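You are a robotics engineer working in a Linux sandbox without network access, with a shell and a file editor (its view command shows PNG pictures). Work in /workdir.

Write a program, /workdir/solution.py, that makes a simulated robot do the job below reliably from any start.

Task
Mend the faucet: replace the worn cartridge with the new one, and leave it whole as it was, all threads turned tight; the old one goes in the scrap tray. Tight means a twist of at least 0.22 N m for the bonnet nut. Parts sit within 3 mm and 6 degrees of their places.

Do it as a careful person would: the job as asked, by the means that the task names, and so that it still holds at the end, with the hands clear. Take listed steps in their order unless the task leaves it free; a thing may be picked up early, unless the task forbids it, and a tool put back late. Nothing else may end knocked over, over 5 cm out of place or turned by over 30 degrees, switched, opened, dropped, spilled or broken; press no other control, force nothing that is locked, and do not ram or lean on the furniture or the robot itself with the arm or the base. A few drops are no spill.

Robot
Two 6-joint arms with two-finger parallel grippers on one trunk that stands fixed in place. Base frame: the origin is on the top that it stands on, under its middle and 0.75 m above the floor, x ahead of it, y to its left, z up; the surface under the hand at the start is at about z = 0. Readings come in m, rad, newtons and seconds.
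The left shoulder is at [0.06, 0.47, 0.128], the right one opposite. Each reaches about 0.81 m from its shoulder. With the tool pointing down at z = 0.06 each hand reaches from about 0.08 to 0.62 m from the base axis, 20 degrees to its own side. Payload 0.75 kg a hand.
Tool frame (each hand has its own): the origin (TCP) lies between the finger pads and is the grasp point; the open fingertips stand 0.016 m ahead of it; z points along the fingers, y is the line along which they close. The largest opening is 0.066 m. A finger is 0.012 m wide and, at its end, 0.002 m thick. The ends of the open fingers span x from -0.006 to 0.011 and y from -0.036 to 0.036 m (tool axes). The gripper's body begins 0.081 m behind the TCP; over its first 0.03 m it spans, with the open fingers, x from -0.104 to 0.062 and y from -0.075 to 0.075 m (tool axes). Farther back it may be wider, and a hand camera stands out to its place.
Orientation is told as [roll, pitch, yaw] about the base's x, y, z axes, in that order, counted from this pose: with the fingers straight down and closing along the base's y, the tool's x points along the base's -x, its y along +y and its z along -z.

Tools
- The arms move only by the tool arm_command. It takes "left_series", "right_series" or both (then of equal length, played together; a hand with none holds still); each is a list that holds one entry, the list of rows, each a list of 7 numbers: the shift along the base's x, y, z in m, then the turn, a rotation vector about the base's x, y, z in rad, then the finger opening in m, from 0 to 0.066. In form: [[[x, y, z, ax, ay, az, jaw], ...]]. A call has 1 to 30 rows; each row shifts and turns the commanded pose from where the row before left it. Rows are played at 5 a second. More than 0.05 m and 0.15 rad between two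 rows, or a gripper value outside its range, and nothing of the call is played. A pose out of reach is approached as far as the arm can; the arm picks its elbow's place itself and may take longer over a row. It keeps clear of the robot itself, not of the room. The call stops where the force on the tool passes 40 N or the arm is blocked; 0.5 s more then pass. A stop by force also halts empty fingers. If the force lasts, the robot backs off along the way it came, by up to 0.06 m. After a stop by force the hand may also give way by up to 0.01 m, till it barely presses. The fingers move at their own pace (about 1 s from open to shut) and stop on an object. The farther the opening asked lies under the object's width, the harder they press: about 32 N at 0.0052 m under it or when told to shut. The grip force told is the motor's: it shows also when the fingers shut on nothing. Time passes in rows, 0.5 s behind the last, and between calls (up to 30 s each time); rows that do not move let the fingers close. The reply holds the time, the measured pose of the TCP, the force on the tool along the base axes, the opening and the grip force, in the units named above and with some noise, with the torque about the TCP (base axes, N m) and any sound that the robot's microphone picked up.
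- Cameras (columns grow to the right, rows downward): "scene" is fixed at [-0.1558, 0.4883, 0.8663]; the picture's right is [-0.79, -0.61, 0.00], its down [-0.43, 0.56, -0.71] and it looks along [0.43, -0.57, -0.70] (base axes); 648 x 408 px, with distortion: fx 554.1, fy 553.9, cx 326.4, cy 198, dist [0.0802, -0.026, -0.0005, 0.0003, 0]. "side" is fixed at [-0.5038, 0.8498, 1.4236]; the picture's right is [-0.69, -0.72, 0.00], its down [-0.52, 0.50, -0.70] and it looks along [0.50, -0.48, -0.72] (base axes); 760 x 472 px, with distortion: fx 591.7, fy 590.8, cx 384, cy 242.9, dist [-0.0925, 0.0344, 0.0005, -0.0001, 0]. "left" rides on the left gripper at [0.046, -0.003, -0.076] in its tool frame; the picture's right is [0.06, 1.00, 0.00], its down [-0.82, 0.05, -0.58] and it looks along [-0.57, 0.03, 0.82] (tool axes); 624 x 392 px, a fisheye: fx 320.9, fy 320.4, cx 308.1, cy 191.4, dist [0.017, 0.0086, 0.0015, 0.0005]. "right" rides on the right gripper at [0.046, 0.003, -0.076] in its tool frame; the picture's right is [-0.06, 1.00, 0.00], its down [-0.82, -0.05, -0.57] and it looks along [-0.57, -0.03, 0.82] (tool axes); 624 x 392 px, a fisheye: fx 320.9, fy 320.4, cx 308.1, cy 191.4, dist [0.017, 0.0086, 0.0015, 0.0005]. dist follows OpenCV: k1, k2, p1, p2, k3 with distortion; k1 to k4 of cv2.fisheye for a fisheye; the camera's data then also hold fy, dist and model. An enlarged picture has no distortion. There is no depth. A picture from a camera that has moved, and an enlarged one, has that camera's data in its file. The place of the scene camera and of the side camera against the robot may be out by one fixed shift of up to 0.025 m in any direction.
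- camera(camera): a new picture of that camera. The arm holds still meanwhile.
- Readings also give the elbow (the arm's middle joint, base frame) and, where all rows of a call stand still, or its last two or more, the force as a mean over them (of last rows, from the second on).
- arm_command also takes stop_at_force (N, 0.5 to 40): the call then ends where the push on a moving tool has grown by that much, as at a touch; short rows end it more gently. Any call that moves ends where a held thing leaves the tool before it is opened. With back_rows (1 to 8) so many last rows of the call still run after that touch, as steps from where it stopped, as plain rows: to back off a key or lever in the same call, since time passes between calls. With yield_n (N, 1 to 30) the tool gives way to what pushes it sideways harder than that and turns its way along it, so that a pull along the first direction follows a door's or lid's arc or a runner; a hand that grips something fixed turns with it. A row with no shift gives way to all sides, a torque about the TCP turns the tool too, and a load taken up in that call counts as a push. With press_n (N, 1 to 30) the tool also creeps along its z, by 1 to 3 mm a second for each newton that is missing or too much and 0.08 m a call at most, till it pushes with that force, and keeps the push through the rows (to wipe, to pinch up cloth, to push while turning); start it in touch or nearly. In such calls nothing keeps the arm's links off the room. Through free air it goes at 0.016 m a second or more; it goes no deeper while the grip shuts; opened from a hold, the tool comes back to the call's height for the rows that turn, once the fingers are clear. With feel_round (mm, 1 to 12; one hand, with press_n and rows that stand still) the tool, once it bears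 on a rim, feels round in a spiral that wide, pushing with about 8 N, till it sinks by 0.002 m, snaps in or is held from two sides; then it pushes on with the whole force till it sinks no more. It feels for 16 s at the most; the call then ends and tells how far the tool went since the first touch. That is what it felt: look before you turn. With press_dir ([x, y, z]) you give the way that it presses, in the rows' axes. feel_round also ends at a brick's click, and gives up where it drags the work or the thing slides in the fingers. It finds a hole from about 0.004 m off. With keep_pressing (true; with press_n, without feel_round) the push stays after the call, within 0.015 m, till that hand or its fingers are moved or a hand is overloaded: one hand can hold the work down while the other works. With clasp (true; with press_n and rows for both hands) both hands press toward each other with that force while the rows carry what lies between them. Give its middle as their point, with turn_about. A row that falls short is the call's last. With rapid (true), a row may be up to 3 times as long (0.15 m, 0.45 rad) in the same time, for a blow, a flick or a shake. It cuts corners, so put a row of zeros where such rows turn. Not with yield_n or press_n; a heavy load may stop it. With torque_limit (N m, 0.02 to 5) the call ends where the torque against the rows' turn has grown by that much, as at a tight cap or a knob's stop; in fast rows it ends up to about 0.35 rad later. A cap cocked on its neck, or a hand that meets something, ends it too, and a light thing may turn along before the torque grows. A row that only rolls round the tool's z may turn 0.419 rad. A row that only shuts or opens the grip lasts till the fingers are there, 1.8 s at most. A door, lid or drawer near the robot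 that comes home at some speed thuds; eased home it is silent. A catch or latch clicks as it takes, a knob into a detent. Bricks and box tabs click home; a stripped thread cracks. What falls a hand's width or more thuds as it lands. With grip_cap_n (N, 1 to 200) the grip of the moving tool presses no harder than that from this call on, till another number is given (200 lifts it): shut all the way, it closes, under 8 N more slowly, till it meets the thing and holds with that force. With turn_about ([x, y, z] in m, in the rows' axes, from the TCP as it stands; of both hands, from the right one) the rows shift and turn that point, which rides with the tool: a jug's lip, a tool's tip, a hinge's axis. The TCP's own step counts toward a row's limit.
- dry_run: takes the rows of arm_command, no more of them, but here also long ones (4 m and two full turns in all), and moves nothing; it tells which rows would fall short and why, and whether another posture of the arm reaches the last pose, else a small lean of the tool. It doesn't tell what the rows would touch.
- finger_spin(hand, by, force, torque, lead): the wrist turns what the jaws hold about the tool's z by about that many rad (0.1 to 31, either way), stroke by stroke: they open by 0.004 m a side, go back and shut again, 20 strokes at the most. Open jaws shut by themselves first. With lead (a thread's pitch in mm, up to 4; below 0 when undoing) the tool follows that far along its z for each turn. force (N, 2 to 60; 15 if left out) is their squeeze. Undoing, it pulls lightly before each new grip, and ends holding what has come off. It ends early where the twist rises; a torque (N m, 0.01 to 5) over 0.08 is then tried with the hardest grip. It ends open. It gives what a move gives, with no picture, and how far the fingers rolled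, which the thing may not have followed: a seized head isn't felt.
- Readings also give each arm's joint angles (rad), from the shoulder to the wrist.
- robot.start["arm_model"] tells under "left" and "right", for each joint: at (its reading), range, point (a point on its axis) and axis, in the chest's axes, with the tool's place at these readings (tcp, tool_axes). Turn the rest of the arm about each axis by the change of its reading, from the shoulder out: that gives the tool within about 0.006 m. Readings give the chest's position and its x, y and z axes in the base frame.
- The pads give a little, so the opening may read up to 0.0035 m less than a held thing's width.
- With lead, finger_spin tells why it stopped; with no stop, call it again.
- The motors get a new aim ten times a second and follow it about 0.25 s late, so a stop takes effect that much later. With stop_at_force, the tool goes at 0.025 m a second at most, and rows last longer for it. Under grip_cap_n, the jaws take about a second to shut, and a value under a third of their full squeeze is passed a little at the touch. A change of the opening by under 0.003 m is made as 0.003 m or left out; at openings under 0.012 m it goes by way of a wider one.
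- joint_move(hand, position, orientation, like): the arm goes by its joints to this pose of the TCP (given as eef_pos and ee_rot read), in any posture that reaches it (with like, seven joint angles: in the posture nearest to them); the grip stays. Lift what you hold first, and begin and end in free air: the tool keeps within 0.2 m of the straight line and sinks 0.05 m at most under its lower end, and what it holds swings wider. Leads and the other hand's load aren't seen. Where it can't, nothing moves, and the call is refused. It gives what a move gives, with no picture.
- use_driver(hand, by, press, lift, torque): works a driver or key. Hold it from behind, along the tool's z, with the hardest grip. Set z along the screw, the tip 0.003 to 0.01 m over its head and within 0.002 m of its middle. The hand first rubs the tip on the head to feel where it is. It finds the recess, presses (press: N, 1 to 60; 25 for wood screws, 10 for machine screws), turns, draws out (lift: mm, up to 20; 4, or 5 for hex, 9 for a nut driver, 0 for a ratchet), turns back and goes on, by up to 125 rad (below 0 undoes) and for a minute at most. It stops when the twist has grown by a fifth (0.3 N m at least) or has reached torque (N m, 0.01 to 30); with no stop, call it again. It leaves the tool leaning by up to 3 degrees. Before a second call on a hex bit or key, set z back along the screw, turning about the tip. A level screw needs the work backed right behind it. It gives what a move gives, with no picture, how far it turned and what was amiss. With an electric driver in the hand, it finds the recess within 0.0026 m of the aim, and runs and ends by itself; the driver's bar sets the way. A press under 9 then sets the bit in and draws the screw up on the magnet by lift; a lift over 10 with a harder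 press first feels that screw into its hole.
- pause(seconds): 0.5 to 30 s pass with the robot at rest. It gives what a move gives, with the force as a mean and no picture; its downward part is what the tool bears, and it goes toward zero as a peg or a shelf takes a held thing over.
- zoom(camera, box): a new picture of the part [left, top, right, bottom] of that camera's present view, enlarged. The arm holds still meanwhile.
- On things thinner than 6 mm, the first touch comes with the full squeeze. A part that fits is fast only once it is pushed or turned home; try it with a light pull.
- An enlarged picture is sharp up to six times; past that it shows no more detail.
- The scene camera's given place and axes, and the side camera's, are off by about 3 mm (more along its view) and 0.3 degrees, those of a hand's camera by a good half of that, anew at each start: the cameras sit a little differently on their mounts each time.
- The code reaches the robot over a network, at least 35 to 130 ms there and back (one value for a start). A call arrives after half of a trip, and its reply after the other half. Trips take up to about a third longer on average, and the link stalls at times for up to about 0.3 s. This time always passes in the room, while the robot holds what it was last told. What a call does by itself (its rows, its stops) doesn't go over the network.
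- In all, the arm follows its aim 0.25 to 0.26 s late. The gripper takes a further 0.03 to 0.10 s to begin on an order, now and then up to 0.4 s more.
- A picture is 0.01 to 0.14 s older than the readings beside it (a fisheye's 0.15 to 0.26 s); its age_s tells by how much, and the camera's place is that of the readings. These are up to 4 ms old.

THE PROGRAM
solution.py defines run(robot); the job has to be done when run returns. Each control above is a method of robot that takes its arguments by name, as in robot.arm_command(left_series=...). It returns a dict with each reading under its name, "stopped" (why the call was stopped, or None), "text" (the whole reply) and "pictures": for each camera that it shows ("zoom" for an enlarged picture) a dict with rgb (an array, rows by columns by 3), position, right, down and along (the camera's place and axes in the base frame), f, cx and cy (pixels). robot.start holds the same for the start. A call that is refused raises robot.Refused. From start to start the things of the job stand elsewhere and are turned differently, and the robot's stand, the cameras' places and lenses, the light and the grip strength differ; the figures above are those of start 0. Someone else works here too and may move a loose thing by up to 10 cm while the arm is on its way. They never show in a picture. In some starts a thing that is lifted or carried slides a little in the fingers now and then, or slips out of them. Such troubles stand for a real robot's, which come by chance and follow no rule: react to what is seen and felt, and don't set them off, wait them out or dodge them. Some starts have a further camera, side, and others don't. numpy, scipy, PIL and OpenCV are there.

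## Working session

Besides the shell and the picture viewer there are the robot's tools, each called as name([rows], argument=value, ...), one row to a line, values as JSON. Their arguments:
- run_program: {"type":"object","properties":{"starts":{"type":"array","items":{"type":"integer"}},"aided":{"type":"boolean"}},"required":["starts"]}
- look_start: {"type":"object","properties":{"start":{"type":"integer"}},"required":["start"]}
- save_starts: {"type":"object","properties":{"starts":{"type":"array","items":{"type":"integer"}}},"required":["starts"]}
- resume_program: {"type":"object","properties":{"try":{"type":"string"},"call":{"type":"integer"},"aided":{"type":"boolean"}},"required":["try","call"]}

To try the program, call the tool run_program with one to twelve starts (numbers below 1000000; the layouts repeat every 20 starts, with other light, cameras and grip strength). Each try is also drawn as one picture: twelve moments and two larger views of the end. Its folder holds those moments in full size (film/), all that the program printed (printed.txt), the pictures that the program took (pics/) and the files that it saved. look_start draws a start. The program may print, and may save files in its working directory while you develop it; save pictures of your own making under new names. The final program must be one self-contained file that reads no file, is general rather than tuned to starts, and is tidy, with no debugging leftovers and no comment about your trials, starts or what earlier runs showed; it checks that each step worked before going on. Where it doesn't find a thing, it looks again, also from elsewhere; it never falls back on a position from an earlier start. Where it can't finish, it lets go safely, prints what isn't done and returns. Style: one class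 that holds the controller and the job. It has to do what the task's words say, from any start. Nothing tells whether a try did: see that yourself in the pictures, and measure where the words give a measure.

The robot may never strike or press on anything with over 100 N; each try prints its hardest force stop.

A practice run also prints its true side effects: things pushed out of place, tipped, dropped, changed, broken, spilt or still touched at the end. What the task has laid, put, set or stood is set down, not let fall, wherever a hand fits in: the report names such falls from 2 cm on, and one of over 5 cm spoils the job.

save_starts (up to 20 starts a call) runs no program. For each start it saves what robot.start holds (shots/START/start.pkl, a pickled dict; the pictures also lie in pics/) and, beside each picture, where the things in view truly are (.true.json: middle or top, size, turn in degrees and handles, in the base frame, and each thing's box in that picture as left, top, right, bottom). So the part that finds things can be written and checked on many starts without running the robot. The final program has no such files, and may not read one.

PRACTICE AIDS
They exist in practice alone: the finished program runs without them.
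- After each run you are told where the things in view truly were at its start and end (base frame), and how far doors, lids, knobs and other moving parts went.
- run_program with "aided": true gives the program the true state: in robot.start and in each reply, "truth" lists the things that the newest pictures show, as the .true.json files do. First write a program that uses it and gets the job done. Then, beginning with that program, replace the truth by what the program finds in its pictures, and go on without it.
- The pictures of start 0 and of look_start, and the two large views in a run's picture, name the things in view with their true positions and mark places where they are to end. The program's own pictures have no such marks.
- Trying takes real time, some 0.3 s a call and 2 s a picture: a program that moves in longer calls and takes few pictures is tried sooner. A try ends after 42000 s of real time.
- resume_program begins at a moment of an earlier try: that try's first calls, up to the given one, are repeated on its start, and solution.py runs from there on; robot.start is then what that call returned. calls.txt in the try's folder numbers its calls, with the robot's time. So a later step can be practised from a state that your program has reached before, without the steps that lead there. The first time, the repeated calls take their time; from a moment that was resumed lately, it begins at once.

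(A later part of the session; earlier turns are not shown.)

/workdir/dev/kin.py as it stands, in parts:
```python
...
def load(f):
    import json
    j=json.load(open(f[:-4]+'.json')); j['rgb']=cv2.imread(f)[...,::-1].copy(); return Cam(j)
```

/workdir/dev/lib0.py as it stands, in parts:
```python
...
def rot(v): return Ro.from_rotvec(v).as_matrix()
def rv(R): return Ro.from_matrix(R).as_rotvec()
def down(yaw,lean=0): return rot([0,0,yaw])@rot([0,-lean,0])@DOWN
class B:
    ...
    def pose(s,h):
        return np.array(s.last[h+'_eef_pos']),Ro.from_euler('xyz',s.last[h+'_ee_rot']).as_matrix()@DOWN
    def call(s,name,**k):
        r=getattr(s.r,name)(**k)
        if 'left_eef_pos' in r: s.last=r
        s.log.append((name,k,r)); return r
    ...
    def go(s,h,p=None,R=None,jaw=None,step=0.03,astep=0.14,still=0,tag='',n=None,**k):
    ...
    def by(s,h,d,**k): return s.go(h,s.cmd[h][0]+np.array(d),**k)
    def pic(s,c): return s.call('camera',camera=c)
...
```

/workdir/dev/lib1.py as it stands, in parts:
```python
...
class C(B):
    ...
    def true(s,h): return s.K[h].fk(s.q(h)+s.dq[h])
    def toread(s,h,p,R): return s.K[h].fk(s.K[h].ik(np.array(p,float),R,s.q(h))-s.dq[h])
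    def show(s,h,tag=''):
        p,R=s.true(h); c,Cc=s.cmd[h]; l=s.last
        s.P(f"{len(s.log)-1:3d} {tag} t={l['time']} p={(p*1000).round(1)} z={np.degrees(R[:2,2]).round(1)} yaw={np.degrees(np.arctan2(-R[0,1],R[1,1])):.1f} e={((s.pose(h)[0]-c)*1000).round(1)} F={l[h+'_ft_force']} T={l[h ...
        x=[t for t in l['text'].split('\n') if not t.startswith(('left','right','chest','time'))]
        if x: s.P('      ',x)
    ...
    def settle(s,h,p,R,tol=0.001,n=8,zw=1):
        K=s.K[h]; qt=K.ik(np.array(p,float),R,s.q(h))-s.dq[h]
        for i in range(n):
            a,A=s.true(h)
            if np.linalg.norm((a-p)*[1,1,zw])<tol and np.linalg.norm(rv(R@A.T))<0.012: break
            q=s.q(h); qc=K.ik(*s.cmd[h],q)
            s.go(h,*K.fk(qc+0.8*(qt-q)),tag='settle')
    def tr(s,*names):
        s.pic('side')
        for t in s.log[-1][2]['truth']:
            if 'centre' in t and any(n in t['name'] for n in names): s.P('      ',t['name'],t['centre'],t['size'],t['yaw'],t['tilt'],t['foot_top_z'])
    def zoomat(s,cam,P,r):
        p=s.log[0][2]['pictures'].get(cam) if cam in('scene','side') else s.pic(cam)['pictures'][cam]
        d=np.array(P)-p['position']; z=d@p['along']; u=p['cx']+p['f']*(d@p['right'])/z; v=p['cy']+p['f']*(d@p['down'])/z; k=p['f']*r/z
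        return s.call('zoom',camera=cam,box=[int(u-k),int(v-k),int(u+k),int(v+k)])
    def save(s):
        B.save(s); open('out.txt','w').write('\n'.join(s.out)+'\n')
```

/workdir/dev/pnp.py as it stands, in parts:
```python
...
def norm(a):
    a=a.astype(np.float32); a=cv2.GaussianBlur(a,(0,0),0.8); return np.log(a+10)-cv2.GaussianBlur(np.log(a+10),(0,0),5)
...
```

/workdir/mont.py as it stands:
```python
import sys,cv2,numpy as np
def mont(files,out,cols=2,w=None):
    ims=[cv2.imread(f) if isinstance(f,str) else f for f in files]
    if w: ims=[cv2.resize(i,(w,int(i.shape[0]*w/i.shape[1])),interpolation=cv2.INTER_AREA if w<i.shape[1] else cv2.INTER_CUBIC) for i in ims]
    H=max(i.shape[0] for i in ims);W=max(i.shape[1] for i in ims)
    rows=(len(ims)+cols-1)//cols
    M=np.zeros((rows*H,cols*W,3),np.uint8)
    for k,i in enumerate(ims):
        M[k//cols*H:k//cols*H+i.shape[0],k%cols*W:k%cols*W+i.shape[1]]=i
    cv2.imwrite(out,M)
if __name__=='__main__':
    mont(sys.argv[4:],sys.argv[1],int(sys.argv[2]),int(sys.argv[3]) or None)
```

```bash
cd /workdir; d=$(ls -d runs/* | tail -1); grep -v leaflet $d/out.txt | cut -c1-200; ls $d/pics/*.png | grep -v -e 000_ -e side | xargs python3 mont.py m1.png 4 420
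```

```text
  1  t=2.0 p=[367.3 -77.5 196. ] z=[ 0.4 -0.4] yaw=-0.0 e=[-0.6 -1.  -1.7] F=[-7.6, -8.9, -4.1] T=[0.11, -0.18, -0.01] o=0.066 g=0.1 st=None
  2 settle t=2.8 p=[365.9 -75.7 196.1] z=[-0.1 -0. ] yaw=-0.0 e=[-2.5  0.1 -2.9] F=[-5.8, -6.7, -3.2] T=[-0.07, 0.01, -0.02] o=0.066 g=0.1 st=None
  3 settle t=3.6 p=[368.2 -77.3 197.3] z=[-0.1  0.2] yaw=-0.2 e=[-1.9 -0.8 -2.8] F=[-9.4, -11.1, -5.4] T=[0.17, -0.18, -0.03] o=0.066 g=0.1 st=None
  4  t=5.3 p=[368.8 -77.8 140.1] z=[-0.1 -0.4] yaw=0.2 e=[ 0.9 -1.3 -5.5] F=[5.8, 6.5, 2.1] T=[-0.12, 0.22, 0.02] o=0.066 g=0.1 st=None
  5 settle t=6.1 p=[367.8 -78.3 140. ] z=[-0.2 -0.7] yaw=0.0 e=[  0.6  -2.8 -10. ] F=[-2.1, -4.0, -4.1] T=[0.14, -0.2, 0.04] o=0.066 g=0.0 st=None
  6 settle t=6.9 p=[367.7 -77.4 142. ] z=[-0.4 -0.4] yaw=0.0 e=[  0.5  -3.3 -12.5] F=[2.5, 2.3, -1.5] T=[-0.17, 0.07, 0.07] o=0.066 g=0.0 st=None
  7 settle t=7.8 p=[367.9 -76.5 144.6] z=[-0.3 -0.2] yaw=-0.1 e=[  0.6  -3.1 -12.8] F=[3.7, 3.4, -1.6] T=[-0.08, 0.15, 0.02] o=0.066 g=0.1 st=None
  8 settle t=8.6 p=[367.7 -75.8 144.9] z=[-0.2 -0.1] yaw=-0.0 e=[  0.4  -2.4 -13.3] F=[2.0, 1.9, -2.4] T=[0.05, 0.08, 0.02] o=0.066 g=0.1 st=None
  9 settle t=9.3 p=[368.4 -74.2 146.6] z=[0.4 0.4] yaw=-0.1 e=[  1.   -0.3 -12.2] F=[10.6, 12.2, 1.5] T=[-0.12, 0.16, 0.03] o=0.066 g=0.1 st=None
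 10 settle t=10.1 p=[367.4 -75.3 145.8] z=[0.2 0.2] yaw=-0.1 e=[  0.3   0.4 -12.1] F=[7.9, 8.9, -0.2] T=[0.12, -0.21, 0.01] o=0.066 g=0.0 st=None
 11 settle t=10.9 p=[366.9 -76.2 145.3] z=[ 0. -0.] yaw=-0.1 e=[ -0.6   0.5 -12.5] F=[9.8, 11.9, 1.0] T=[-0.02, -0.1, -0.03] o=0.066 g=0.0 st=None
 12 settle t=11.7 p=[366.8 -76.4 145.4] z=[ 0. -0.] yaw=-0.1 e=[ -1.5   0.5 -12.6] F=[4.0, 6.4, -1.3] T=[0.12, -0.2, -0.03] o=0.066 g=0.1 st=None
 15 shut t=13.2 p=[366.7 -76.1 145.6] z=[0.1 0.1] yaw=-0.1 e=[ -1.6   0.8 -12.4] F=[5.4, 7.1, 0.8] T=[-0.18, 0.11, -0.01] o=0.0391 g=32.1 st=None
 17 pull t=14.1 p=[366.2 -77.3 148.8] z=[-0.1 -0.1] yaw=-0.2 e=[ -2.1  -0.3 -15.2] F=[2.5, 2.3, -8.4] T=[0.25, -0.2, -0.03] o=0.0391 g=32.0 st=None
       ['heard: pop']
 18 pull t=14.9 p=[366.4 -77.2 154.2] z=[-0.1 -0.1] yaw=-0.2 e=[ -1.9  -0.2 -15.8] F=[-0.8, 0.7, -6.2] T=[0.19, -0.18, -0.03] o=0.0391 g=32.5 st=None
       spare faucet [0.339, -0.078, 0.05] [0.18, 0.149, 0.1] -90.0 0 [0.0, 0.1]
       trim dome [0.368, -0.078, 0.105] [0.056, 0.056, 0.034] -90.0 0 [0.088, 0.122]
       mixer lever [0.341, -0.078, 0.153] [0.04, 0.093, 0.036] -90.0 0 [0.135, 0.171]
 20 pull t=15.8 p=[365.9 -77.8 159.9] z=[-0.2 -0.3] yaw=-0.2 e=[ -2.4  -0.8 -16.1] F=[-1.0, -0.4, -6.0] T=[0.2, -0.11, 0.02] o=0.0391 g=32.1 st=None
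 21 pull t=16.6 p=[366.  -77.4 167.1] z=[-0.2 -0.1] yaw=-0.2 e=[ -2.2  -0.3 -14.9] F=[-2.5, -2.8, -5.9] T=[0.18, -0.17, -0.03] o=0.0391 g=31.7 st=None
       spare faucet [0.339, -0.078, 0.05] [0.18, 0.149, 0.1] -90.0 0 [0.0, 0.1]
       trim dome [0.368, -0.078, 0.105] [0.056, 0.056, 0.034] -90.0 0 [0.088, 0.122]
       mixer lever [0.341, -0.078, 0.166] [0.04, 0.093, 0.036] -90.0 0 [0.148, 0.184]
       worn cartridge [0.368, -0.078, 0.104] [0.035, 0.035, 0.076] -90.0 0 [0.066, 0.142]
 23 pull t=17.5 p=[366.6 -77.2 175.2] z=[ 0. -0.] yaw=-0.2 e=[ -1.6  -0.1 -12.8] F=[-3.4, -4.8, -5.5] T=[0.24, -0.13, -0.02] o=0.0391 g=31.9 st=None
 24 pull t=18.2 p=[366.3 -77.5 182.1] z=[ 0. -0.] yaw=-0.2 e=[ -1.8  -0.4 -11.9] F=[-5.2, -5.7, -6.1] T=[0.14, -0.15, 0.0] o=0.0391 g=32.0 st=None
       spare faucet [0.339, -0.078, 0.05] [0.18, 0.149, 0.1] -90.0 0 [0.0, 0.1]
       trim dome [0.368, -0.078, 0.105] [0.056, 0.056, 0.034] -90.0 0 [0.088, 0.122]
       mixer lever [0.341, -0.078, 0.181] [0.04, 0.093, 0.036] -90.0 0 [0.163, 0.199]
       worn cartridge [0.368, -0.078, 0.104] [0.035, 0.035, 0.076] -90.0 0 [0.066, 0.142]
 26 pull t=19.1 p=[366.1 -78.1 188.7] z=[ 0. -0.] yaw=-0.2 e=[ -2.   -0.9 -11.3] F=[-3.4, -5.2, -6.0] T=[0.18, -0.14, -0.01] o=0.0391 g=32.7 st=None
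 27 pull t=19.9 p=[366.2 -77.9 199.3] z=[0.3 0.3] yaw=-0.3 e=[-1.8 -0.7 -6.7] F=[-6.0, -7.9, -5.4] T=[0.16, -0.16, -0.02] o=0.0391 g=32.0 st=None
       spare faucet [0.339, -0.078, 0.05] [0.18, 0.149, 0.1] -90.0 0 [0.0, 0.1]
       trim dome [0.368, -0.078, 0.105] [0.056, 0.056, 0.034] -90.0 0 [0.088, 0.122]
       mixer lever [0.341, -0.078, 0.198] [0.04, 0.093, 0.036] -90.0 1 [0.18, 0.216]
       worn cartridge [0.368, -0.078, 0.104] [0.035, 0.035, 0.076] -90.0 0 [0.066, 0.142]
 31  t=20.9 p=[366.  -78.1 209.5] z=[-0.2 -0.3] yaw=-0.1 e=[-2.  -1.6 -3.1] F=[-9.7, -10.9, -7.4] T=[0.23, -0.07, 0.02] o=0.0391 g=32.4 st=None
 32  t=22.9 p=[ 221.1 -198.3  196.2] z=[ 0.  -0.9] yaw=0.1 e=[ 1.1  1.7 -1.4] F=[4.7, 7.2, 1.2] T=[-0.19, 0.07, 0.03] o=0.0391 g=32.4 st=None
 33  t=24.5 p=[ 221.1 -201.    54. ] z=[0.5 0.1] yaw=0.0 e=[ 1.  -1.   6.3] F=[0.8, 2.2, 2.2] T=[-0.21, 0.06, 0.0] o=0.0391 g=31.6 st=None
 34 settle t=25.2 p=[ 221.  -200.8   48.4] z=[0.5 0.2] yaw=0.1 e=[ 1.9 -1.6  5.8] F=[1.3, 0.7, 3.0] T=[-0.21, 0.1, -0.01] o=0.0391 g=32.1 st=None
 35 settle t=26.1 p=[ 219.6 -201.1   46.6] z=[0.1 0.2] yaw=0.2 e=[ 1.3 -2.5  4.7] F=[0.0, -0.4, 1.3] T=[0.0, -0.04, 0.03] o=0.0391 g=32.4 st=None
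 36 settle t=26.9 p=[ 219.2 -201.8   45.4] z=[-0.3 -0.2] yaw=0.0 e=[ 0.5 -4.   2.7] F=[-2.0, -3.5, -0.4] T=[0.18, -0.12, -0.02] o=0.0391 g=32.0 st=None
 37 settle t=27.7 p=[ 218.8 -202.3   45.4] z=[-0.3 -0.4] yaw=0.0 e=[-0.6 -6.   1. ] F=[-2.4, -4.1, -1.3] T=[0.21, -0.09, 0.0] o=0.0391 g=31.6 st=None
 38 settle t=28.5 p=[ 219.5 -200.9   46.8] z=[-0.2 -0.2] yaw=-0.3 e=[-0.9 -6.4  0.6] F=[-4.0, -5.7, -1.3] T=[0.11, -0.15, 0.04] o=0.0391 g=31.8 st=None
 39 settle t=29.2 p=[ 219.8 -200.3   47.2] z=[-0.2 -0.2] yaw=-0.3 e=[-1.  -6.5  0.4] F=[-3.7, -4.8, -1.8] T=[0.07, -0.11, 0.02] o=0.0391 g=32.5 st=None
 40 down t=30.0 p=[ 220.4 -199.3   45. ] z=[-0.1 -0.2] yaw=-0.3 e=[-0.4 -5.6  3.2] F=[-2.2, -2.8, 1.0] T=[-0.22, 0.1, 0.04] o=0.0391 g=31.6 st=None
 41 down t=30.8 p=[ 221.6 -196.8   41. ] z=[0.1 0.1] yaw=-0.4 e=[ 0.9 -3.2  4.2] F=[0.2, -1.7, 1.7] T=[-0.18, 0.06, 0.04] o=0.0391 g=32.4 st=None
 42 down t=31.6 p=[ 222.1 -196.    36.3] z=[0.  0.4] yaw=-0.4 e=[ 1.5 -2.4  4.5] F=[1.2, 0.6, 2.8] T=[-0.18, 0.09, 0.01] o=0.0391 g=31.5 st=None
 43 down t=32.4 p=[ 221.4 -195.1   30.6] z=[0.2 0.4] yaw=-0.1 e=[ 0.9 -1.7  3.8] F=[1.1, 0.5, 3.3] T=[-0.2, 0.17, -0.04] o=0.0391 g=32.0 st=None
 44 down t=33.1 p=[ 221.2 -195.2   26.2] z=[0.2 0.4] yaw=-0.1 e=[ 0.8 -1.8  4.4] F=[0.4, 1.1, 2.3] T=[-0.19, 0.14, 0.0] o=0.0391 g=32.1 st=None
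 45 down t=33.9 p=[ 221.2 -195.4   20.6] z=[0.2 0.3] yaw=-0.0 e=[ 0.9 -2.1  3.8] F=[0.0, 0.6, 3.2] T=[-0.23, 0.12, -0.02] o=0.0391 g=32.1 st=None
 46 down t=34.7 p=[ 221.2 -194.7   19.1] z=[0.2 0.4] yaw=-0.0 e=[ 0.9 -1.5  7.3] F=[1.4, -0.7, 20.5] T=[-0.65, 0.33, -0.04] o=0.0391 g=32.1 st=None
 47 down t=35.5 p=[ 221.2 -194.7   19.1] z=[0.2 0.4] yaw=-0.0 e=[ 0.9 -1.5 12.3] F=[-3.5, -7.3, 35.6] T=[-1.11, 0.52, -0.02] o=0.0394 g=31.9 st=None
 49 open t=37.6 p=[ 221.5 -194.3   19.5] z=[0.3 0.6] yaw=0.1 e=[ 1.2 -1.1 12.7] F=[0.5, 0.8, -0.9] T=[0.23, -0.11, 0.0] o=0.066 g=0.1 st=None
 50  t=39.5 p=[ 218.4 -203.5  190.6] z=[-0.1 -0.8] yaw=-0.3 e=[-1.7 -3.5 -7. ] F=[0.2, 0.2, -5.4] T=[0.2, -0.06, 0.0] o=0.066 g=0.2 st=None
       spare faucet [0.339, -0.078, 0.05] [0.18, 0.149, 0.1] -90.0 0 [0.0, 0.1]
       trim dome [0.368, -0.078, 0.105] [0.056, 0.056, 0.034] -90.0 0 [0.088, 0.122]
       bonnet nut [0.368, -0.078, 0.102] [0.049, 0.049, 0.024] -90.0 0 [0.09, 0.114]
       mixer lever [0.195, -0.196, 0.018] [0.04, 0.093, 0.036] -88.0 0 [0.0, 0.036]
       worn cartridge [0.368, -0.078, 0.104] [0.035, 0.035, 0.076] -90.0 0 [0.066, 0.142]
 52  t=41.6 p=[364.7 -80.9 192.9] z=[ 0.  -0.4] yaw=-0.2 e=[-3.3 -4.4 -4.7] F=[-7.9, -10.0, -4.5] T=[0.09, -0.12, -0.05] o=0.066 g=0.0 st=None
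 53 settle t=42.4 p=[368.  -76.6 198.1] z=[ 0.4 -0. ] yaw=0.2 e=[-2.4 -3.3 -3.2] F=[-8.5, -10.2, -5.1] T=[0.13, -0.18, -0.06] o=0.066 g=0.0 st=None
 56  t=45.1 p=[367.8 -78.1 110.7] z=[0.5 0. ] yaw=0.0 e=[-0.1 -1.6  1. ] F=[1.6, 2.4, 3.0] T=[-0.16, 0.18, -0.04] o=0.066 g=0.0 st=None
 57 settle t=45.9 p=[367.5 -77.7 110.1] z=[0.3 0.1] yaw=0.0 e=[-0.5 -2.4  1.3] F=[0.1, 1.3, 3.2] T=[-0.22, 0.04, 0.02] o=0.066 g=0.0 st=None
 58 settle t=46.7 p=[365.8 -77.8 105.3] z=[-0.6 -0.4] yaw=-0.1 e=[-2.5 -3.4 -3. ] F=[-7.1, -8.8, -2.3] T=[0.12, -0.18, -0.04] o=0.066 g=0.1 st=None
 59 settle t=47.5 p=[367.4 -77.2 107.3] z=[-0.3 -0.3] yaw=0.0 e=[-2.6 -3.8 -4.5] F=[-6.5, -8.1, -1.6] T=[0.2, -0.14, -0.04] o=0.066 g=0.1 st=None
 60 settle t=48.3 p=[367.5 -77.2 107.5] z=[-0.3 -0.3] yaw=0.0 e=[-2.9 -4.3 -6.1] F=[-4.6, -5.3, -3.0] T=[-0.02, -0.05, 0.04] o=0.066 g=0.0 st=None
 61 settle t=49.0 p=[368.3 -76.4 107.5] z=[-0.1 -0.1] yaw=0.0 e=[-2.5 -4.1 -7.8] F=[-0.2, -0.6, 0.4] T=[-0.15, 0.18, 0.01] o=0.066 g=0.1 st=None
 62 settle t=49.8 p=[368.3 -76.4 107.6] z=[-0.1 -0.1] yaw=0.0 e=[-2.1 -4.  -9.4] F=[1.0, 0.9, -2.4] T=[0.0, -0.03, -0.02] o=0.066 g=0.1 st=None
 63 settle t=50.6 p=[368.3 -76.5 107.8] z=[-0.1 -0.1] yaw=0.0 e=[ -1.8  -3.9 -10.8] F=[-0.7, -2.6, -2.4] T=[0.16, -0.15, -0.02] o=0.066 g=0.0 st=None
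 64 settle t=51.4 p=[367.5 -77.2 108.4] z=[-0.3 -0.3] yaw=-0.0 e=[ -2.3  -4.6 -11.7] F=[-2.4, -3.4, -3.9] T=[0.16, -0.16, -0.01] o=0.066 g=0.1 st=None
 66 shut t=53.0 p=[368.1 -76.5 108.7] z=[ 0.  -0.1] yaw=-0.0 e=[ -1.7  -3.9 -11.4] F=[6.1, 7.1, -0.7] T=[-0.13, 0.14, 0.0] o=0.0547 g=32.0 st=None
 68 pull t=53.8 p=[367.5 -77.1 111.5] z=[-0.3 -0.3] yaw=-0.0 e=[ -2.3  -4.5 -14.6] F=[-1.6, -1.9, -3.7] T=[0.14, -0.14, -0.02] o=0.0547 g=31.9 st=None
 69 pull t=54.6 p=[367.9 -76.6 115.8] z=[-0.3 -0.4] yaw=-0.1 e=[ -1.9  -4.  -16.3] F=[-1.2, -1.6, -4.5] T=[0.18, -0.12, 0.01] o=0.0547 g=31.9 st=None
       spare faucet [0.339, -0.078, 0.05] [0.18, 0.149, 0.1] -90.0 0 [0.0, 0.1]
       trim dome [0.368, -0.078, 0.112] [0.056, 0.056, 0.034] -90.0 0 [0.095, 0.129]
       bonnet nut [0.368, -0.078, 0.102] [0.049, 0.049, 0.024] -90.0 0 [0.09, 0.114]
       mixer lever [0.195, -0.196, 0.018] [0.04, 0.093, 0.036] -88.0 0 [0.0, 0.036]
       worn cartridge [0.368, -0.078, 0.104] [0.035, 0.035, 0.076] -90.0 0 [0.066, 0.142]
 71 pull t=55.5 p=[367.7 -77.5 118.9] z=[-0.4 -0.5] yaw=-0.1 e=[ -2.1  -4.8 -19.2] F=[0.2, 0.8, -5.9] T=[0.17, -0.16, -0.01] o=0.0547 g=32.0 st=None
 72 pull t=56.2 p=[367.9 -76.9 125. ] z=[-0.5 -0.5] yaw=-0.1 e=[ -1.9  -4.2 -19.1] F=[0.3, 0.0, -5.5] T=[0.16, -0.16, -0.03] o=0.0547 g=31.8 st=None
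       spare faucet [0.339, -0.078, 0.05] [0.18, 0.149, 0.1] -90.0 0 [0.0, 0.1]
       trim dome [0.368, -0.078, 0.121] [0.056, 0.056, 0.034] -90.0 1 [0.104, 0.139]
       bonnet nut [0.368, -0.078, 0.102] [0.049, 0.049, 0.024] -90.0 0 [0.09, 0.114]
       mixer lever [0.195, -0.196, 0.018] [0.04, 0.093, 0.036] -88.0 0 [0.0, 0.036]
       worn cartridge [0.368, -0.078, 0.104] [0.035, 0.035, 0.076] -90.0 0 [0.066, 0.142]
 74 pull t=57.1 p=[368.3 -76.2 131.5] z=[-0.4 -0.5] yaw=-0.1 e=[ -1.4  -3.5 -18.6] F=[0.2, -0.7, -4.8] T=[0.15, -0.16, 0.01] o=0.0547 g=31.5 st=None
 75 pull t=57.9 p=[369.2 -75.4 139. ] z=[-0.3 -0.4] yaw=-0.1 e=[ -0.5  -2.6 -17.1] F=[-1.0, -1.8, -4.5] T=[0.18, -0.16, 0.01] o=0.0547 g=32.0 st=None
       spare faucet [0.339, -0.078, 0.05] [0.18, 0.149, 0.1] -90.0 0 [0.0, 0.1]
       trim dome [0.369, -0.076, 0.135] [0.056, 0.056, 0.034] -90.0 0 [0.118, 0.152]
       bonnet nut [0.368, -0.078, 0.102] [0.049, 0.049, 0.024] -90.0 0 [0.09, 0.114]
       mixer lever [0.195, -0.196, 0.018] [0.04, 0.093, 0.036] -88.0 0 [0.0, 0.036]
       worn cartridge [0.368, -0.078, 0.104] [0.035, 0.035, 0.076] -90.0 0 [0.066, 0.142]
```

View /workdir/m1.png

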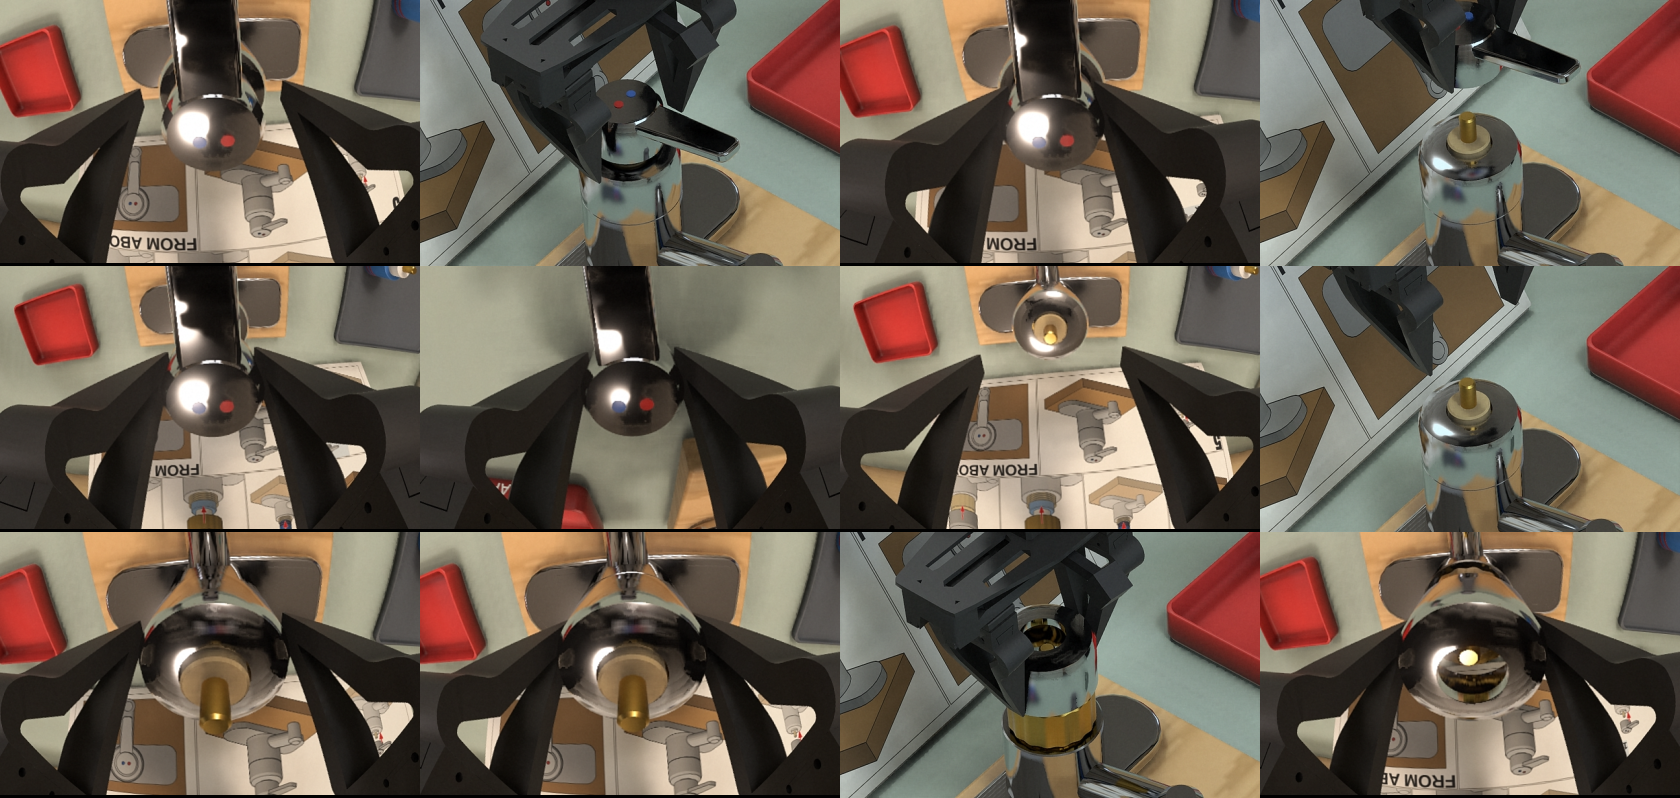

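```bash
cd /workdir; cat >> dev/lib1.py <<'E'
    def sync(s,h): s.cmd[h]=s.pose(h)
    def to(s,h,p,R,**k):
        a,A=s.pose(h); b,Bb=s.toread(h,p,R); c,Cc=s.cmd[h]
        return s.go(h,c+b-a,Bb@A.T@Cc,**k)
    def quiet(s,h,p,R,**k):
        n=len(s.out); s.settle(h,p,R,**k); m=len(s.out)-n; del s.out[n:]; s.show(h,f'settled{m}')
    def spin(s,h,**k):
        r=s.call('finger_spin',hand=h,**k); s.show(h,'spin'); s.jaw[h]=r[h+'_opening']; return r
def start0():
    return pickle.load(open('/workdir/shots/0/start.pkl','rb'))
E
cat > dev/e4.py <<'E'
def run(robot):
    st=start0()
    b=C(robot,{'right':[0.02382, -0.00226, -0.00578, -0.04435, -0.01315, 0.0395]},st); h='right'; b.jaw[h]=0
    b.log[0]=('start',{},st)
    F=np.array([0.3679,-0.0771,-0.0024]); Z=lambda z,F=F:F+[0,0,z]
    N=('spare','nut','worn')
    look=lambda:b.zoomat('scene',[.358,-.057,.12],.06)
    try:
        R=down(0)
        b.to(h,Z(.18),R)
        P=np.array([0.3,-0.2,-0.0024])
        b.to(h,Z(.18,P),R); b.to(h,Z(.04,P),R); b.quiet(h,Z(.04,P),R)
        b.by(h,[0,0,-.03],step=.003,stop_at_force=10,tag='down')
        b.go(h,jaw=.066,n=1,tag='open'); b.to(h,Z(.18,P),R);  b.tr('dome')
        b.to(h,Z(.18),R); b.quiet(h,Z(.18),R); b.pic(h); look()
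        b.to(h,Z(.115),R,step=.01); b.quiet(h,Z(.108),R); b.pic(h)
        for i in range(5):
            b.spin(h,by=-6.28,force=25,torque=0.8,lead=-1.5); b.tr(*N); look()
            if b.last[h+'_grip_force']>5: break
        b.pic(h)
    finally: b.save()
E
cat dev/lib0.py dev/lib1.py dev/e4.py > solution.py; cat > last.sh <<'E'
d=$(ls -dt runs/* | head -1); cut -c1-${3:-220} $d/out.txt; ls $d/pics/*.png | grep -v -e 000_ -e side | xargs python3 mont.py m1.png ${1:-4} ${2:-420}
E
```

```text
(no output)
```

resume_program(try="005_start0", call=75, aided=true)

```text
start 0: the program ran to its end; ended at 126 s after 43 calls; force stops 0; side effects: bonnet nut is still touched; picture: runs/006_start0/film.png
truly, at the start (base frame, m): spare faucet middle [0.339, -0.077, 0.05], turned -90.0 degrees; new cartridge middle [0.307, 0.145, 0.042], turned 156.0 degrees; trim dome middle [0.368, -0.077, 0.105], turned -90.0 degrees; mixer lever middle [0.342, -0.077, 0.144], turned -90.0 degrees; scrap tray top [0.368, -0.296, 0.004], turned -90.0 degrees; orange t-shirt middle [0.436, 0.453, 0.036], its own corners (two of the hem, then the upper outer ends) [[0.44, 0.374, 0.005], [0.432, 0.446, 0.005], [0.534, 0.502, 0.005], [0.359, 0.398, 0.005]], the middle of its top edge [0.459, 0.537, 0.009], 21% lying open; washing tub middle [0.445, 0.45, 0.035], turned -90.0 degrees; scrap tray middle [0.368, -0.296, 0.013], turned -90.0 degrees; faucet leaflet middle [0.566, -0.048, 0.133], turned -87.0 degrees; parts tray middle [0.351, 0.206, 0.005], turned -94.0 degrees
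truly, at the end (base frame, m): spare faucet middle [0.346, -0.077, 0.05], turned -86.0 degrees; new cartridge middle [0.307, 0.145, 0.042], turned 156.0 degrees; trim dome middle [0.302, -0.204, 0.017], turned -89.0 degrees; bonnet nut middle [0.375, -0.075, 0.102], turned -88.0 degrees; mixer lever middle [0.195, -0.196, 0.018], turned -88.0 degrees; worn cartridge middle [0.375, -0.075, 0.104], turned -86.0 degrees; scrap tray top [0.368, -0.296, 0.004], turned -90.0 degrees; faucet leaflet middle [0.566, -0.048, 0.133], turned -87.0 degrees; scrap tray middle [0.368, -0.296, 0.013], turned -90.0 degrees; orange t-shirt middle [0.436, 0.453, 0.036], its own corners (two of the hem, then the upper outer ends) [[0.44, 0.374, 0.005], [0.432, 0.446, 0.005], [0.534, 0.502, 0.005], [0.359, 0.398, 0.005]], the middle of its top edge [0.459, 0.537, 0.009], 21% lying open; washing tub middle [0.445, 0.45, 0.035], turned -90.0 degrees; parts tray middle [0.351, 0.206, 0.005], turned -94.0 degrees
```

```bash
cd /workdir; bash last.sh 4 420 400
```

```text
  1  t=58.9 p=[369.2 -76.  173.4] z=[-0.2 -0.3] yaw=-0.3 e=[ 1.3  1.1 -4.2] F=[1.2, 0.3, -5.1] T=[0.19, -0.08, -0.01] o=0.0547 g=32.1 st=None
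  2  t=60.4 p=[ 299.2 -197.2  194.1] z=[0.6 0.7] yaw=0.2 e=[ 0.7  4.  12.2] F=[5.1, 7.0, 2.7] T=[-0.14, 0.18, -0.01] o=0.0547 g=32.2 st=None
  3  t=62.2 p=[ 298.3 -202.3   45.7] z=[0.8 1.1] yaw=0.1 e=[-1.   1.8 20.2] F=[1.4, 2.1, 3.5] T=[-0.15, 0.08, 0.05] o=0.0547 g=32.1 st=None
 11 settled8 t=68.5 p=[ 301.  -200.7   37.1] z=[-0.1 -0.1] yaw=-0.2 e=[ 0.9 -6.2 14.3] F=[3.3, 0.9, 0.8] T=[-0.23, 0.12, 0.07] o=0.0547 g=32.1 st=None
 12 down t=69.8 p=[ 302.4 -201.5   36. ] z=[0.2 0.1] yaw=0.5 e=[ 2.3 -7.  43.1] F=[0.2, -1.0, -2.0] T=[0.2, -0.1, -0.07] o=0.0547 g=31.8 st=stopped in row 4 (right hand): the force on the tool changed by as much as was asked; the commanded pose now lies on the row's line, as far along as the tool got
       ["stopped in row 4 (right hand): the force on the tool changed by as much as was asked; the commanded pose now lies on the row's line, as far along as the tool got"]
 13 open t=70.8 p=[ 303.3 -205.7   36.1] z=[-0.1 -0.6] yaw=1.3 e=[  3.  -11.2  43.2] F=[0.4, -5.3, 6.7] T=[0.41, 0.05, 0.17] o=0.0643 g=0.0 st=None
 14  t=72.5 p=[ 300.3 -194.6  169. ] z=[-0.4 -0. ] yaw=-0.6 e=[ 3.5 -5.9 34.6] F=[0.5, 0.4, -5.8] T=[0.13, -0.17, -0.02] o=0.066 g=0.0 st=None
       trim dome [0.302, -0.204, 0.017] [0.056, 0.056, 0.034] -89.0 0 [0.0, 0.034]
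 16  t=74.2 p=[368.5 -79.4 183.8] z=[0.5 0.7] yaw=-0.2 e=[ 4.  -8.2 40.8] F=[-8.4, -9.9, -3.9] T=[0.18, -0.04, 0.0] o=0.066 g=0.0 st=None
 24 settled8 t=80.8 p=[368.4 -77.8 173.7] z=[-0.3 -0.3] yaw=-0.1 e=[ 4.7 -3.2 30.7] F=[7.7, 10.1, 2.2] T=[0.0, 0.11, 0.03] o=0.066 g=0.0 st=None
 27  t=83.0 p=[367.5 -78.9 116.6] z=[0.2 0.2] yaw=-0.2 e=[ 4.2 -5.  34.7] F=[7.8, 9.3, 1.6] T=[-0.19, 0.15, 0.0] o=0.066 g=0.0 st=None
 35 settled8 t=89.3 p=[367.7 -76.7 103.6] z=[-0.1 -0.2] yaw=0.2 e=[ 0.9 -6.5 38.2] F=[-4.0, -4.6, -2.2] T=[0.03, -0.12, 0.0] o=0.066 g=0.1 st=None
 37 spin t=121.7 p=[ 394.  -100.7  115.5] z=[ 0.4 -0.9] yaw=153.9 e=[ 26.8 -30.4  50. ] F=[-4.6, -6.2, -2.8] T=[0.14, -0.09, -0.08] o=0.066 g=0.7 st=the force on the tool changed by as much as was asked; the commanded pose is now the measured one
       ['stopped: the force on the tool changed by as much as was asked; the commanded pose is now the measured one', 'fingers rolled: -1.833', 'strokes: 2']
       spare faucet [0.348, -0.074, 0.05] [0.18, 0.149, 0.1] -83.0 0 [0.0, 0.1]
       bonnet nut [0.378, -0.07, 0.102] [0.049, 0.049, 0.024] -83.0 0 [0.09, 0.114]
       worn cartridge [0.378, -0.07, 0.104] [0.035, 0.035, 0.076] -83.0 0 [0.066, 0.142]
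 40 spin t=125.8 p=[ 395.8 -101.9  116.3] z=[ 0.4 -0.8] yaw=153.9 e=[ 28.6 -31.6  50.8] F=[3.9, 2.5, 0.5] T=[-0.25, 0.13, 0.01] o=0.0 g=25.0 st=the jaws are shut, and hold nothing
       ['fingers rolled: 0.0', 'strokes: 0', 'stopped: the jaws are shut, and hold nothing']
       spare faucet [0.346, -0.077, 0.05] [0.18, 0.149, 0.1] -86.0 0 [0.0, 0.1]
       bonnet nut [0.375, -0.075, 0.102] [0.049, 0.049, 0.024] -88.0 0 [0.09, 0.114]
       worn cartridge [0.375, -0.075, 0.104] [0.035, 0.035, 0.076] -86.0 0 [0.066, 0.142]
```

View /workdir/m1.png

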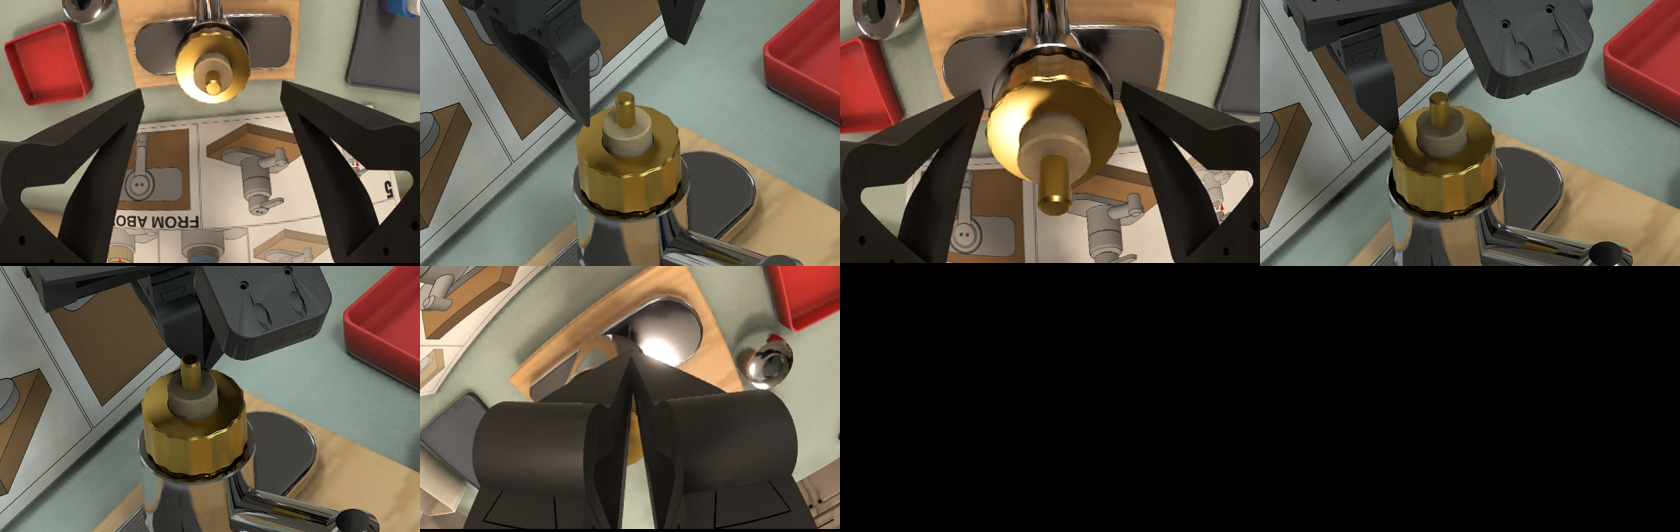

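```bash
cd /workdir; ls runs/006_start0/film; tail -12 runs/006_start0/calls.txt;  python3 mont.py m1.png 3 560 $(ls runs/006_start0/film/*.png | tail -6)
```

```text
00_0s.png
01_11s.png
02_17s.png
03_28s.png
04_34s.png
05_45s.png
06_51s.png
07_62s.png
08_68s.png
09_79s.png
10_85s.png
11_126s.png
107 86.9 s arm_command
108 87.7 s arm_command
109 88.5 s arm_command
110 89.3 s arm_command
111 89.3 s camera
112 121.7 s finger_spin
113 121.8 s camera
114 121.9 s zoom
115 125.8 s finger_spin
116 125.8 s camera
117 125.9 s zoom
118 126.0 s camera
```

View /workdir/m1.png

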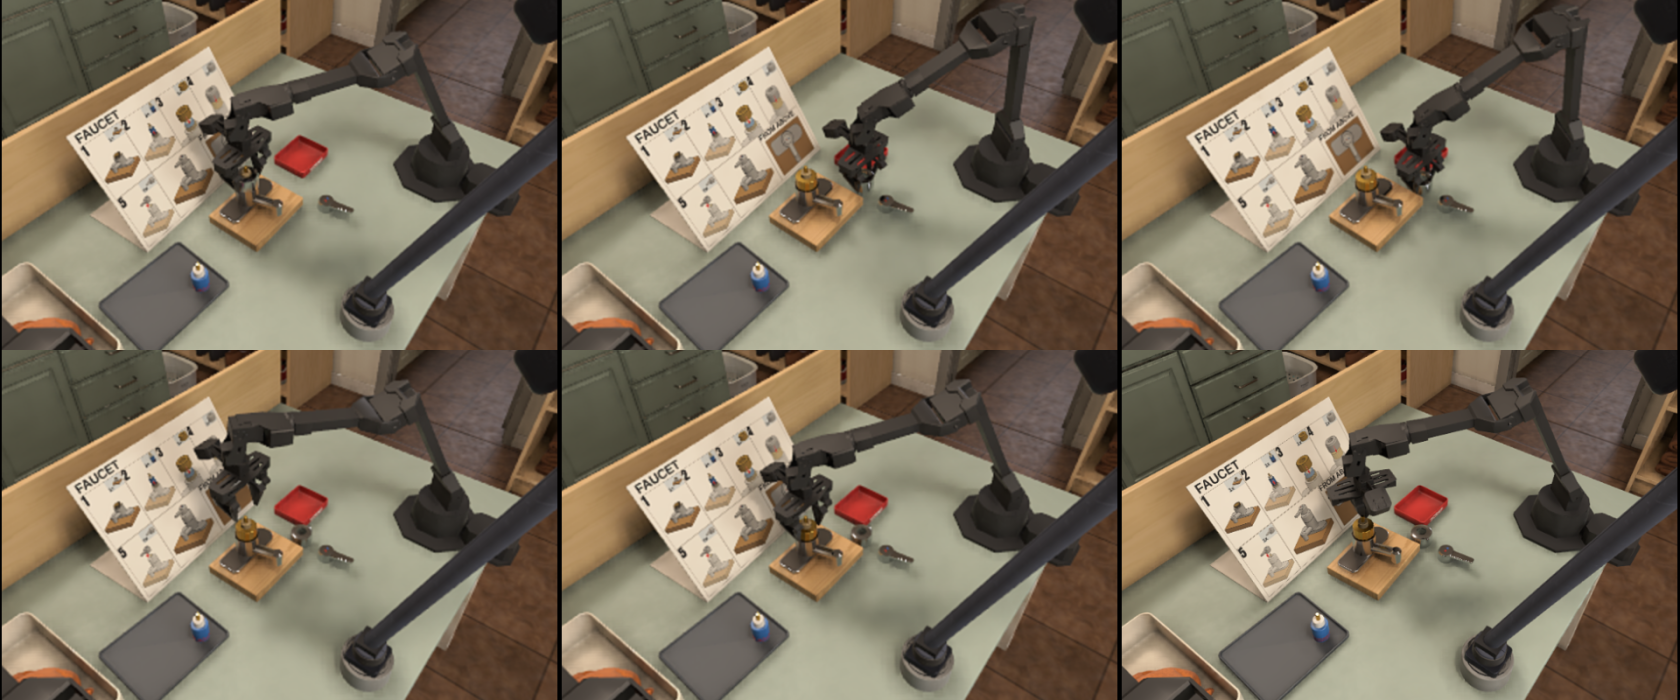

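```bash
cd /workdir; cat >> dev/lib1.py <<'E'
def _settle(s,h,p,R,tol=0.001,n=8,zw=.5):
    for i in range(n):
        a,A=s.true(h)
        if np.linalg.norm((a-p)*[1,1,zw])<tol and np.linalg.norm(rv(R@A.T))<0.012: break
        s.to(h,a+.8*(p-a),rot(.8*rv(R@A.T))@A,tag='settle')
C.settle=_settle
def _roll(s,h,a,dz=0,**k):
    c,Cc=s.cmd[h]; A=s.pose(h)[1]
    return s.go(h,c+[0,0,dz],rot(-a*A[:,2])@Cc,**k)
C.roll=_roll
E
cat > dev/e5.py <<'E'
def run(robot):
    st=start0()
    b=C(robot,{'right':[0.02382, -0.00226, -0.00578, -0.04435, -0.01315, 0.0395]},st); h='right'; b.jaw[h]=0.066
    b.log[0]=('start',{},st)
    F=np.array([0.3679,-0.0771,-0.0024]); Z=lambda z,F=F:F+[0,0,z]
    N=('spare','nut')
    look=lambda:b.zoomat('scene',[.358,-.057,.12],.06)
    try:
        R=down(0)
        b.quiet(h,Z(.108),R,zw=1); b.pic(h)
        b.go(h,jaw=0,n=1,tag='shut'); look()
        for i in range(10):
            b.roll(h,.1 if i<6 else .2,tag='roll',still=2); b.tr(*N)
            if i%3==0: look()
        b.pic(h)
    finally: b.save()
E
cat dev/lib0.py dev/lib1.py dev/e5.py > solution.py
```

```text
(no output)
```

resume_program(try="006_start0", call=102, aided=true)

```text
start 0: the program ran to its end; ended at 105 s after 36 calls; force stops 0; side effects: bonnet nut is still touched; picture: runs/007_start0/film.png
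truly, at the start (base frame, m): spare faucet middle [0.339, -0.077, 0.05], turned -90.0 degrees; new cartridge middle [0.307, 0.145, 0.042], turned 156.0 degrees; trim dome middle [0.368, -0.077, 0.105], turned -90.0 degrees; mixer lever middle [0.342, -0.077, 0.144], turned -90.0 degrees; scrap tray top [0.368, -0.296, 0.004], turned -90.0 degrees; orange t-shirt middle [0.436, 0.453, 0.036], its own corners (two of the hem, then the upper outer ends) [[0.44, 0.374, 0.005], [0.432, 0.446, 0.005], [0.534, 0.502, 0.005], [0.359, 0.398, 0.005]], the middle of its top edge [0.459, 0.537, 0.009], 21% lying open; washing tub middle [0.445, 0.45, 0.035], turned -90.0 degrees; scrap tray middle [0.368, -0.296, 0.013], turned -90.0 degrees; faucet leaflet middle [0.566, -0.048, 0.133], turned -87.0 degrees; parts tray middle [0.351, 0.206, 0.005], turned -94.0 degrees
truly, at the end (base frame, m): spare faucet middle [0.359, -0.056, 0.05], turned -84.0 degrees; new cartridge middle [0.307, 0.145, 0.042], turned 156.0 degrees; trim dome middle [0.306, -0.21, 0.017], turned -88.0 degrees; bonnet nut middle [0.389, -0.053, 0.103], turned -59.0 degrees; mixer lever middle [0.195, -0.196, 0.018], turned -88.0 degrees; worn cartridge middle [0.389, -0.053, 0.104], turned -84.0 degrees; scrap tray top [0.368, -0.296, 0.004], turned -90.0 degrees; faucet leaflet middle [0.566, -0.048, 0.133], turned -87.0 degrees; scrap tray middle [0.368, -0.296, 0.013], turned -90.0 degrees; orange t-shirt middle [0.436, 0.453, 0.036], its own corners (two of the hem, then the upper outer ends) [[0.44, 0.374, 0.005], [0.432, 0.446, 0.005], [0.534, 0.502, 0.005], [0.359, 0.398, 0.005]], the middle of its top edge [0.459, 0.537, 0.009], 21% lying open; washing tub middle [0.445, 0.45, 0.035],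 turned -90.0 degrees; parts tray middle [0.351, 0.206, 0.005], turned -94.0 degrees
```

```bash
cd /workdir; bash last.sh 4 420 200
```

```text
  8 settled8 t=89.1 p=[369.2 -77.3 105.8] z=[ 0.1 -0.1] yaw=0.0 e=[-1.5 -4.1 -1.2] F=[-1.7, -2.9, -0.9] T=[-0.16, 0.15, 0.01] o=0.0656 g=0.0 st=None
 10 shut t=90.7 p=[369.  -76.4 106.5] z=[0.1 0. ] yaw=-0.1 e=[-1.7 -3.2 -0.5] F=[-1.3, -2.8, -0.3] T=[0.16, -0.1, -0.07] o=0.0558 g=31.8 st=None
 12 roll t=91.9 p=[369.7 -76.4 106.4] z=[0.1 0.1] yaw=3.3 e=[-1.  -3.2 -0.6] F=[-7.1, -8.1, -0.9] T=[0.14, -0.12, -0.43] o=0.0558 g=32.4 st=None
       spare faucet [0.339, -0.078, 0.05] [0.18, 0.149, 0.1] -90.0 0 [0.0, 0.1]
       bonnet nut [0.368, -0.078, 0.102] [0.049, 0.049, 0.024] -90.0 0 [0.09, 0.114]
 15 roll t=93.2 p=[369.5 -76.  107.1] z=[-0.1  0.2] yaw=11.9 e=[-1.2 -2.7  0.1] F=[1.3, 1.0, 1.0] T=[-0.17, 0.11, 0.06] o=0.0547 g=28.7 st=None
       spare faucet [0.339, -0.078, 0.05] [0.18, 0.149, 0.1] -90.0 0 [0.0, 0.1]
       bonnet nut [0.368, -0.078, 0.102] [0.049, 0.049, 0.024] -90.0 0 [0.09, 0.114]
 17 roll t=94.5 p=[369.4 -75.9 107.1] z=[-0.1  0.2] yaw=15.2 e=[-1.3 -2.6  0.1] F=[0.6, 1.7, 0.1] T=[-0.09, 0.0, -0.34] o=0.0551 g=30.6 st=None
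       spare faucet [0.339, -0.078, 0.05] [0.18, 0.149, 0.1] -90.0 0 [0.0, 0.1]
       bonnet nut [0.368, -0.078, 0.102] [0.049, 0.049, 0.024] -90.0 0 [0.09, 0.114]
 19 roll t=95.8 p=[366.8 -77.  106.9] z=[-0.9  0. ] yaw=20.9 e=[-3.9 -3.7  0.1] F=[0.9, 1.6, 5.5] T=[-0.26, 0.09, -0.29] o=0.0558 g=31.8 st=None
       spare faucet [0.339, -0.078, 0.05] [0.18, 0.149, 0.1] -90.0 0 [0.0, 0.1]
       bonnet nut [0.368, -0.078, 0.102] [0.049, 0.049, 0.024] -90.0 0 [0.09, 0.114]
 22 roll t=97.1 p=[365.2 -78.2 106.5] z=[-1.3 -0.3] yaw=25.8 e=[-5.5 -4.8 -0.3] F=[-0.5, 0.2, 7.4] T=[-0.24, 0.09, -0.47] o=0.0554 g=30.7 st=None
       spare faucet [0.339, -0.078, 0.05] [0.18, 0.149, 0.1] -90.0 0 [0.0, 0.1]
       bonnet nut [0.368, -0.078, 0.102] [0.049, 0.049, 0.024] -90.0 0 [0.09, 0.114]
 24 roll t=98.4 p=[364.8 -78.9 106.6] z=[-1.5 -0.3] yaw=31.4 e=[-5.9 -5.5 -0.2] F=[-4.8, -4.8, 4.3] T=[-0.3, 0.05, -0.5] o=0.0547 g=28.5 st=None
       spare faucet [0.34, -0.077, 0.05] [0.18, 0.149, 0.1] -89.0 0 [0.0, 0.1]
       bonnet nut [0.37, -0.077, 0.102] [0.049, 0.049, 0.024] -89.0 0 [0.09, 0.114]
 26 roll t=99.8 p=[365.7 -79.4 106.5] z=[-1.8  0. ] yaw=45.1 e=[-5.  -6.  -0.2] F=[-1.8, -2.6, 6.9] T=[-0.33, -0.07, -0.19] o=0.05 g=31.2 st=None
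       spare faucet [0.346, -0.072, 0.05] [0.18, 0.149, 0.1] -87.0 0 [0.0, 0.1]
       bonnet nut [0.375, -0.071, 0.102] [0.049, 0.049, 0.024] -87.0 0 [0.09, 0.114]
 29 roll t=102.1 p=[369.5 -82.5 106.7] z=[-2.1  0.4] yaw=57.1 e=[-1.2 -9.   0.1] F=[4.8, 5.4, 4.9] T=[-0.02, -0.1, -0.01] o=0.0 g=25.3 st=stopped in row 4 (right hand): the held thing left the tool; t
       ['stopped in row 4 (right hand): the held thing left the tool; the commanded pose is now the measured one']
       spare faucet [0.359, -0.056, 0.05] [0.18, 0.149, 0.1] -84.0 0 [0.0, 0.1]
       bonnet nut [0.389, -0.053, 0.102] [0.049, 0.049, 0.024] -61.0 0 [0.09, 0.114]
 31 roll t=103.5 p=[371.  -84.  106.7] z=[-2.3  0.5] yaw=68.2 e=[  0.2 -10.5   0.1] F=[-0.6, -2.5, 0.6] T=[-0.07, 0.13, -0.05] o=0.0 g=24.7 st=None
       spare faucet [0.359, -0.056, 0.05] [0.18, 0.149, 0.1] -84.0 0 [0.0, 0.1]
       bonnet nut [0.389, -0.053, 0.102] [0.049, 0.049, 0.024] -61.0 0 [0.09, 0.114]
 33 roll t=105.0 p=[373.5 -86.3 106.7] z=[-2.5  0.4] yaw=79.2 e=[  2.7 -12.8   0.1] F=[0.0, -2.6, 1.8] T=[0.09, -0.18, -0.07] o=0.0 g=25.4 st=None
       spare faucet [0.359, -0.056, 0.05] [0.18, 0.149, 0.1] -84.0 0 [0.0, 0.1]
       bonnet nut [0.389, -0.053, 0.103] [0.049, 0.049, 0.024] -59.0 0 [0.091, 0.115]
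```

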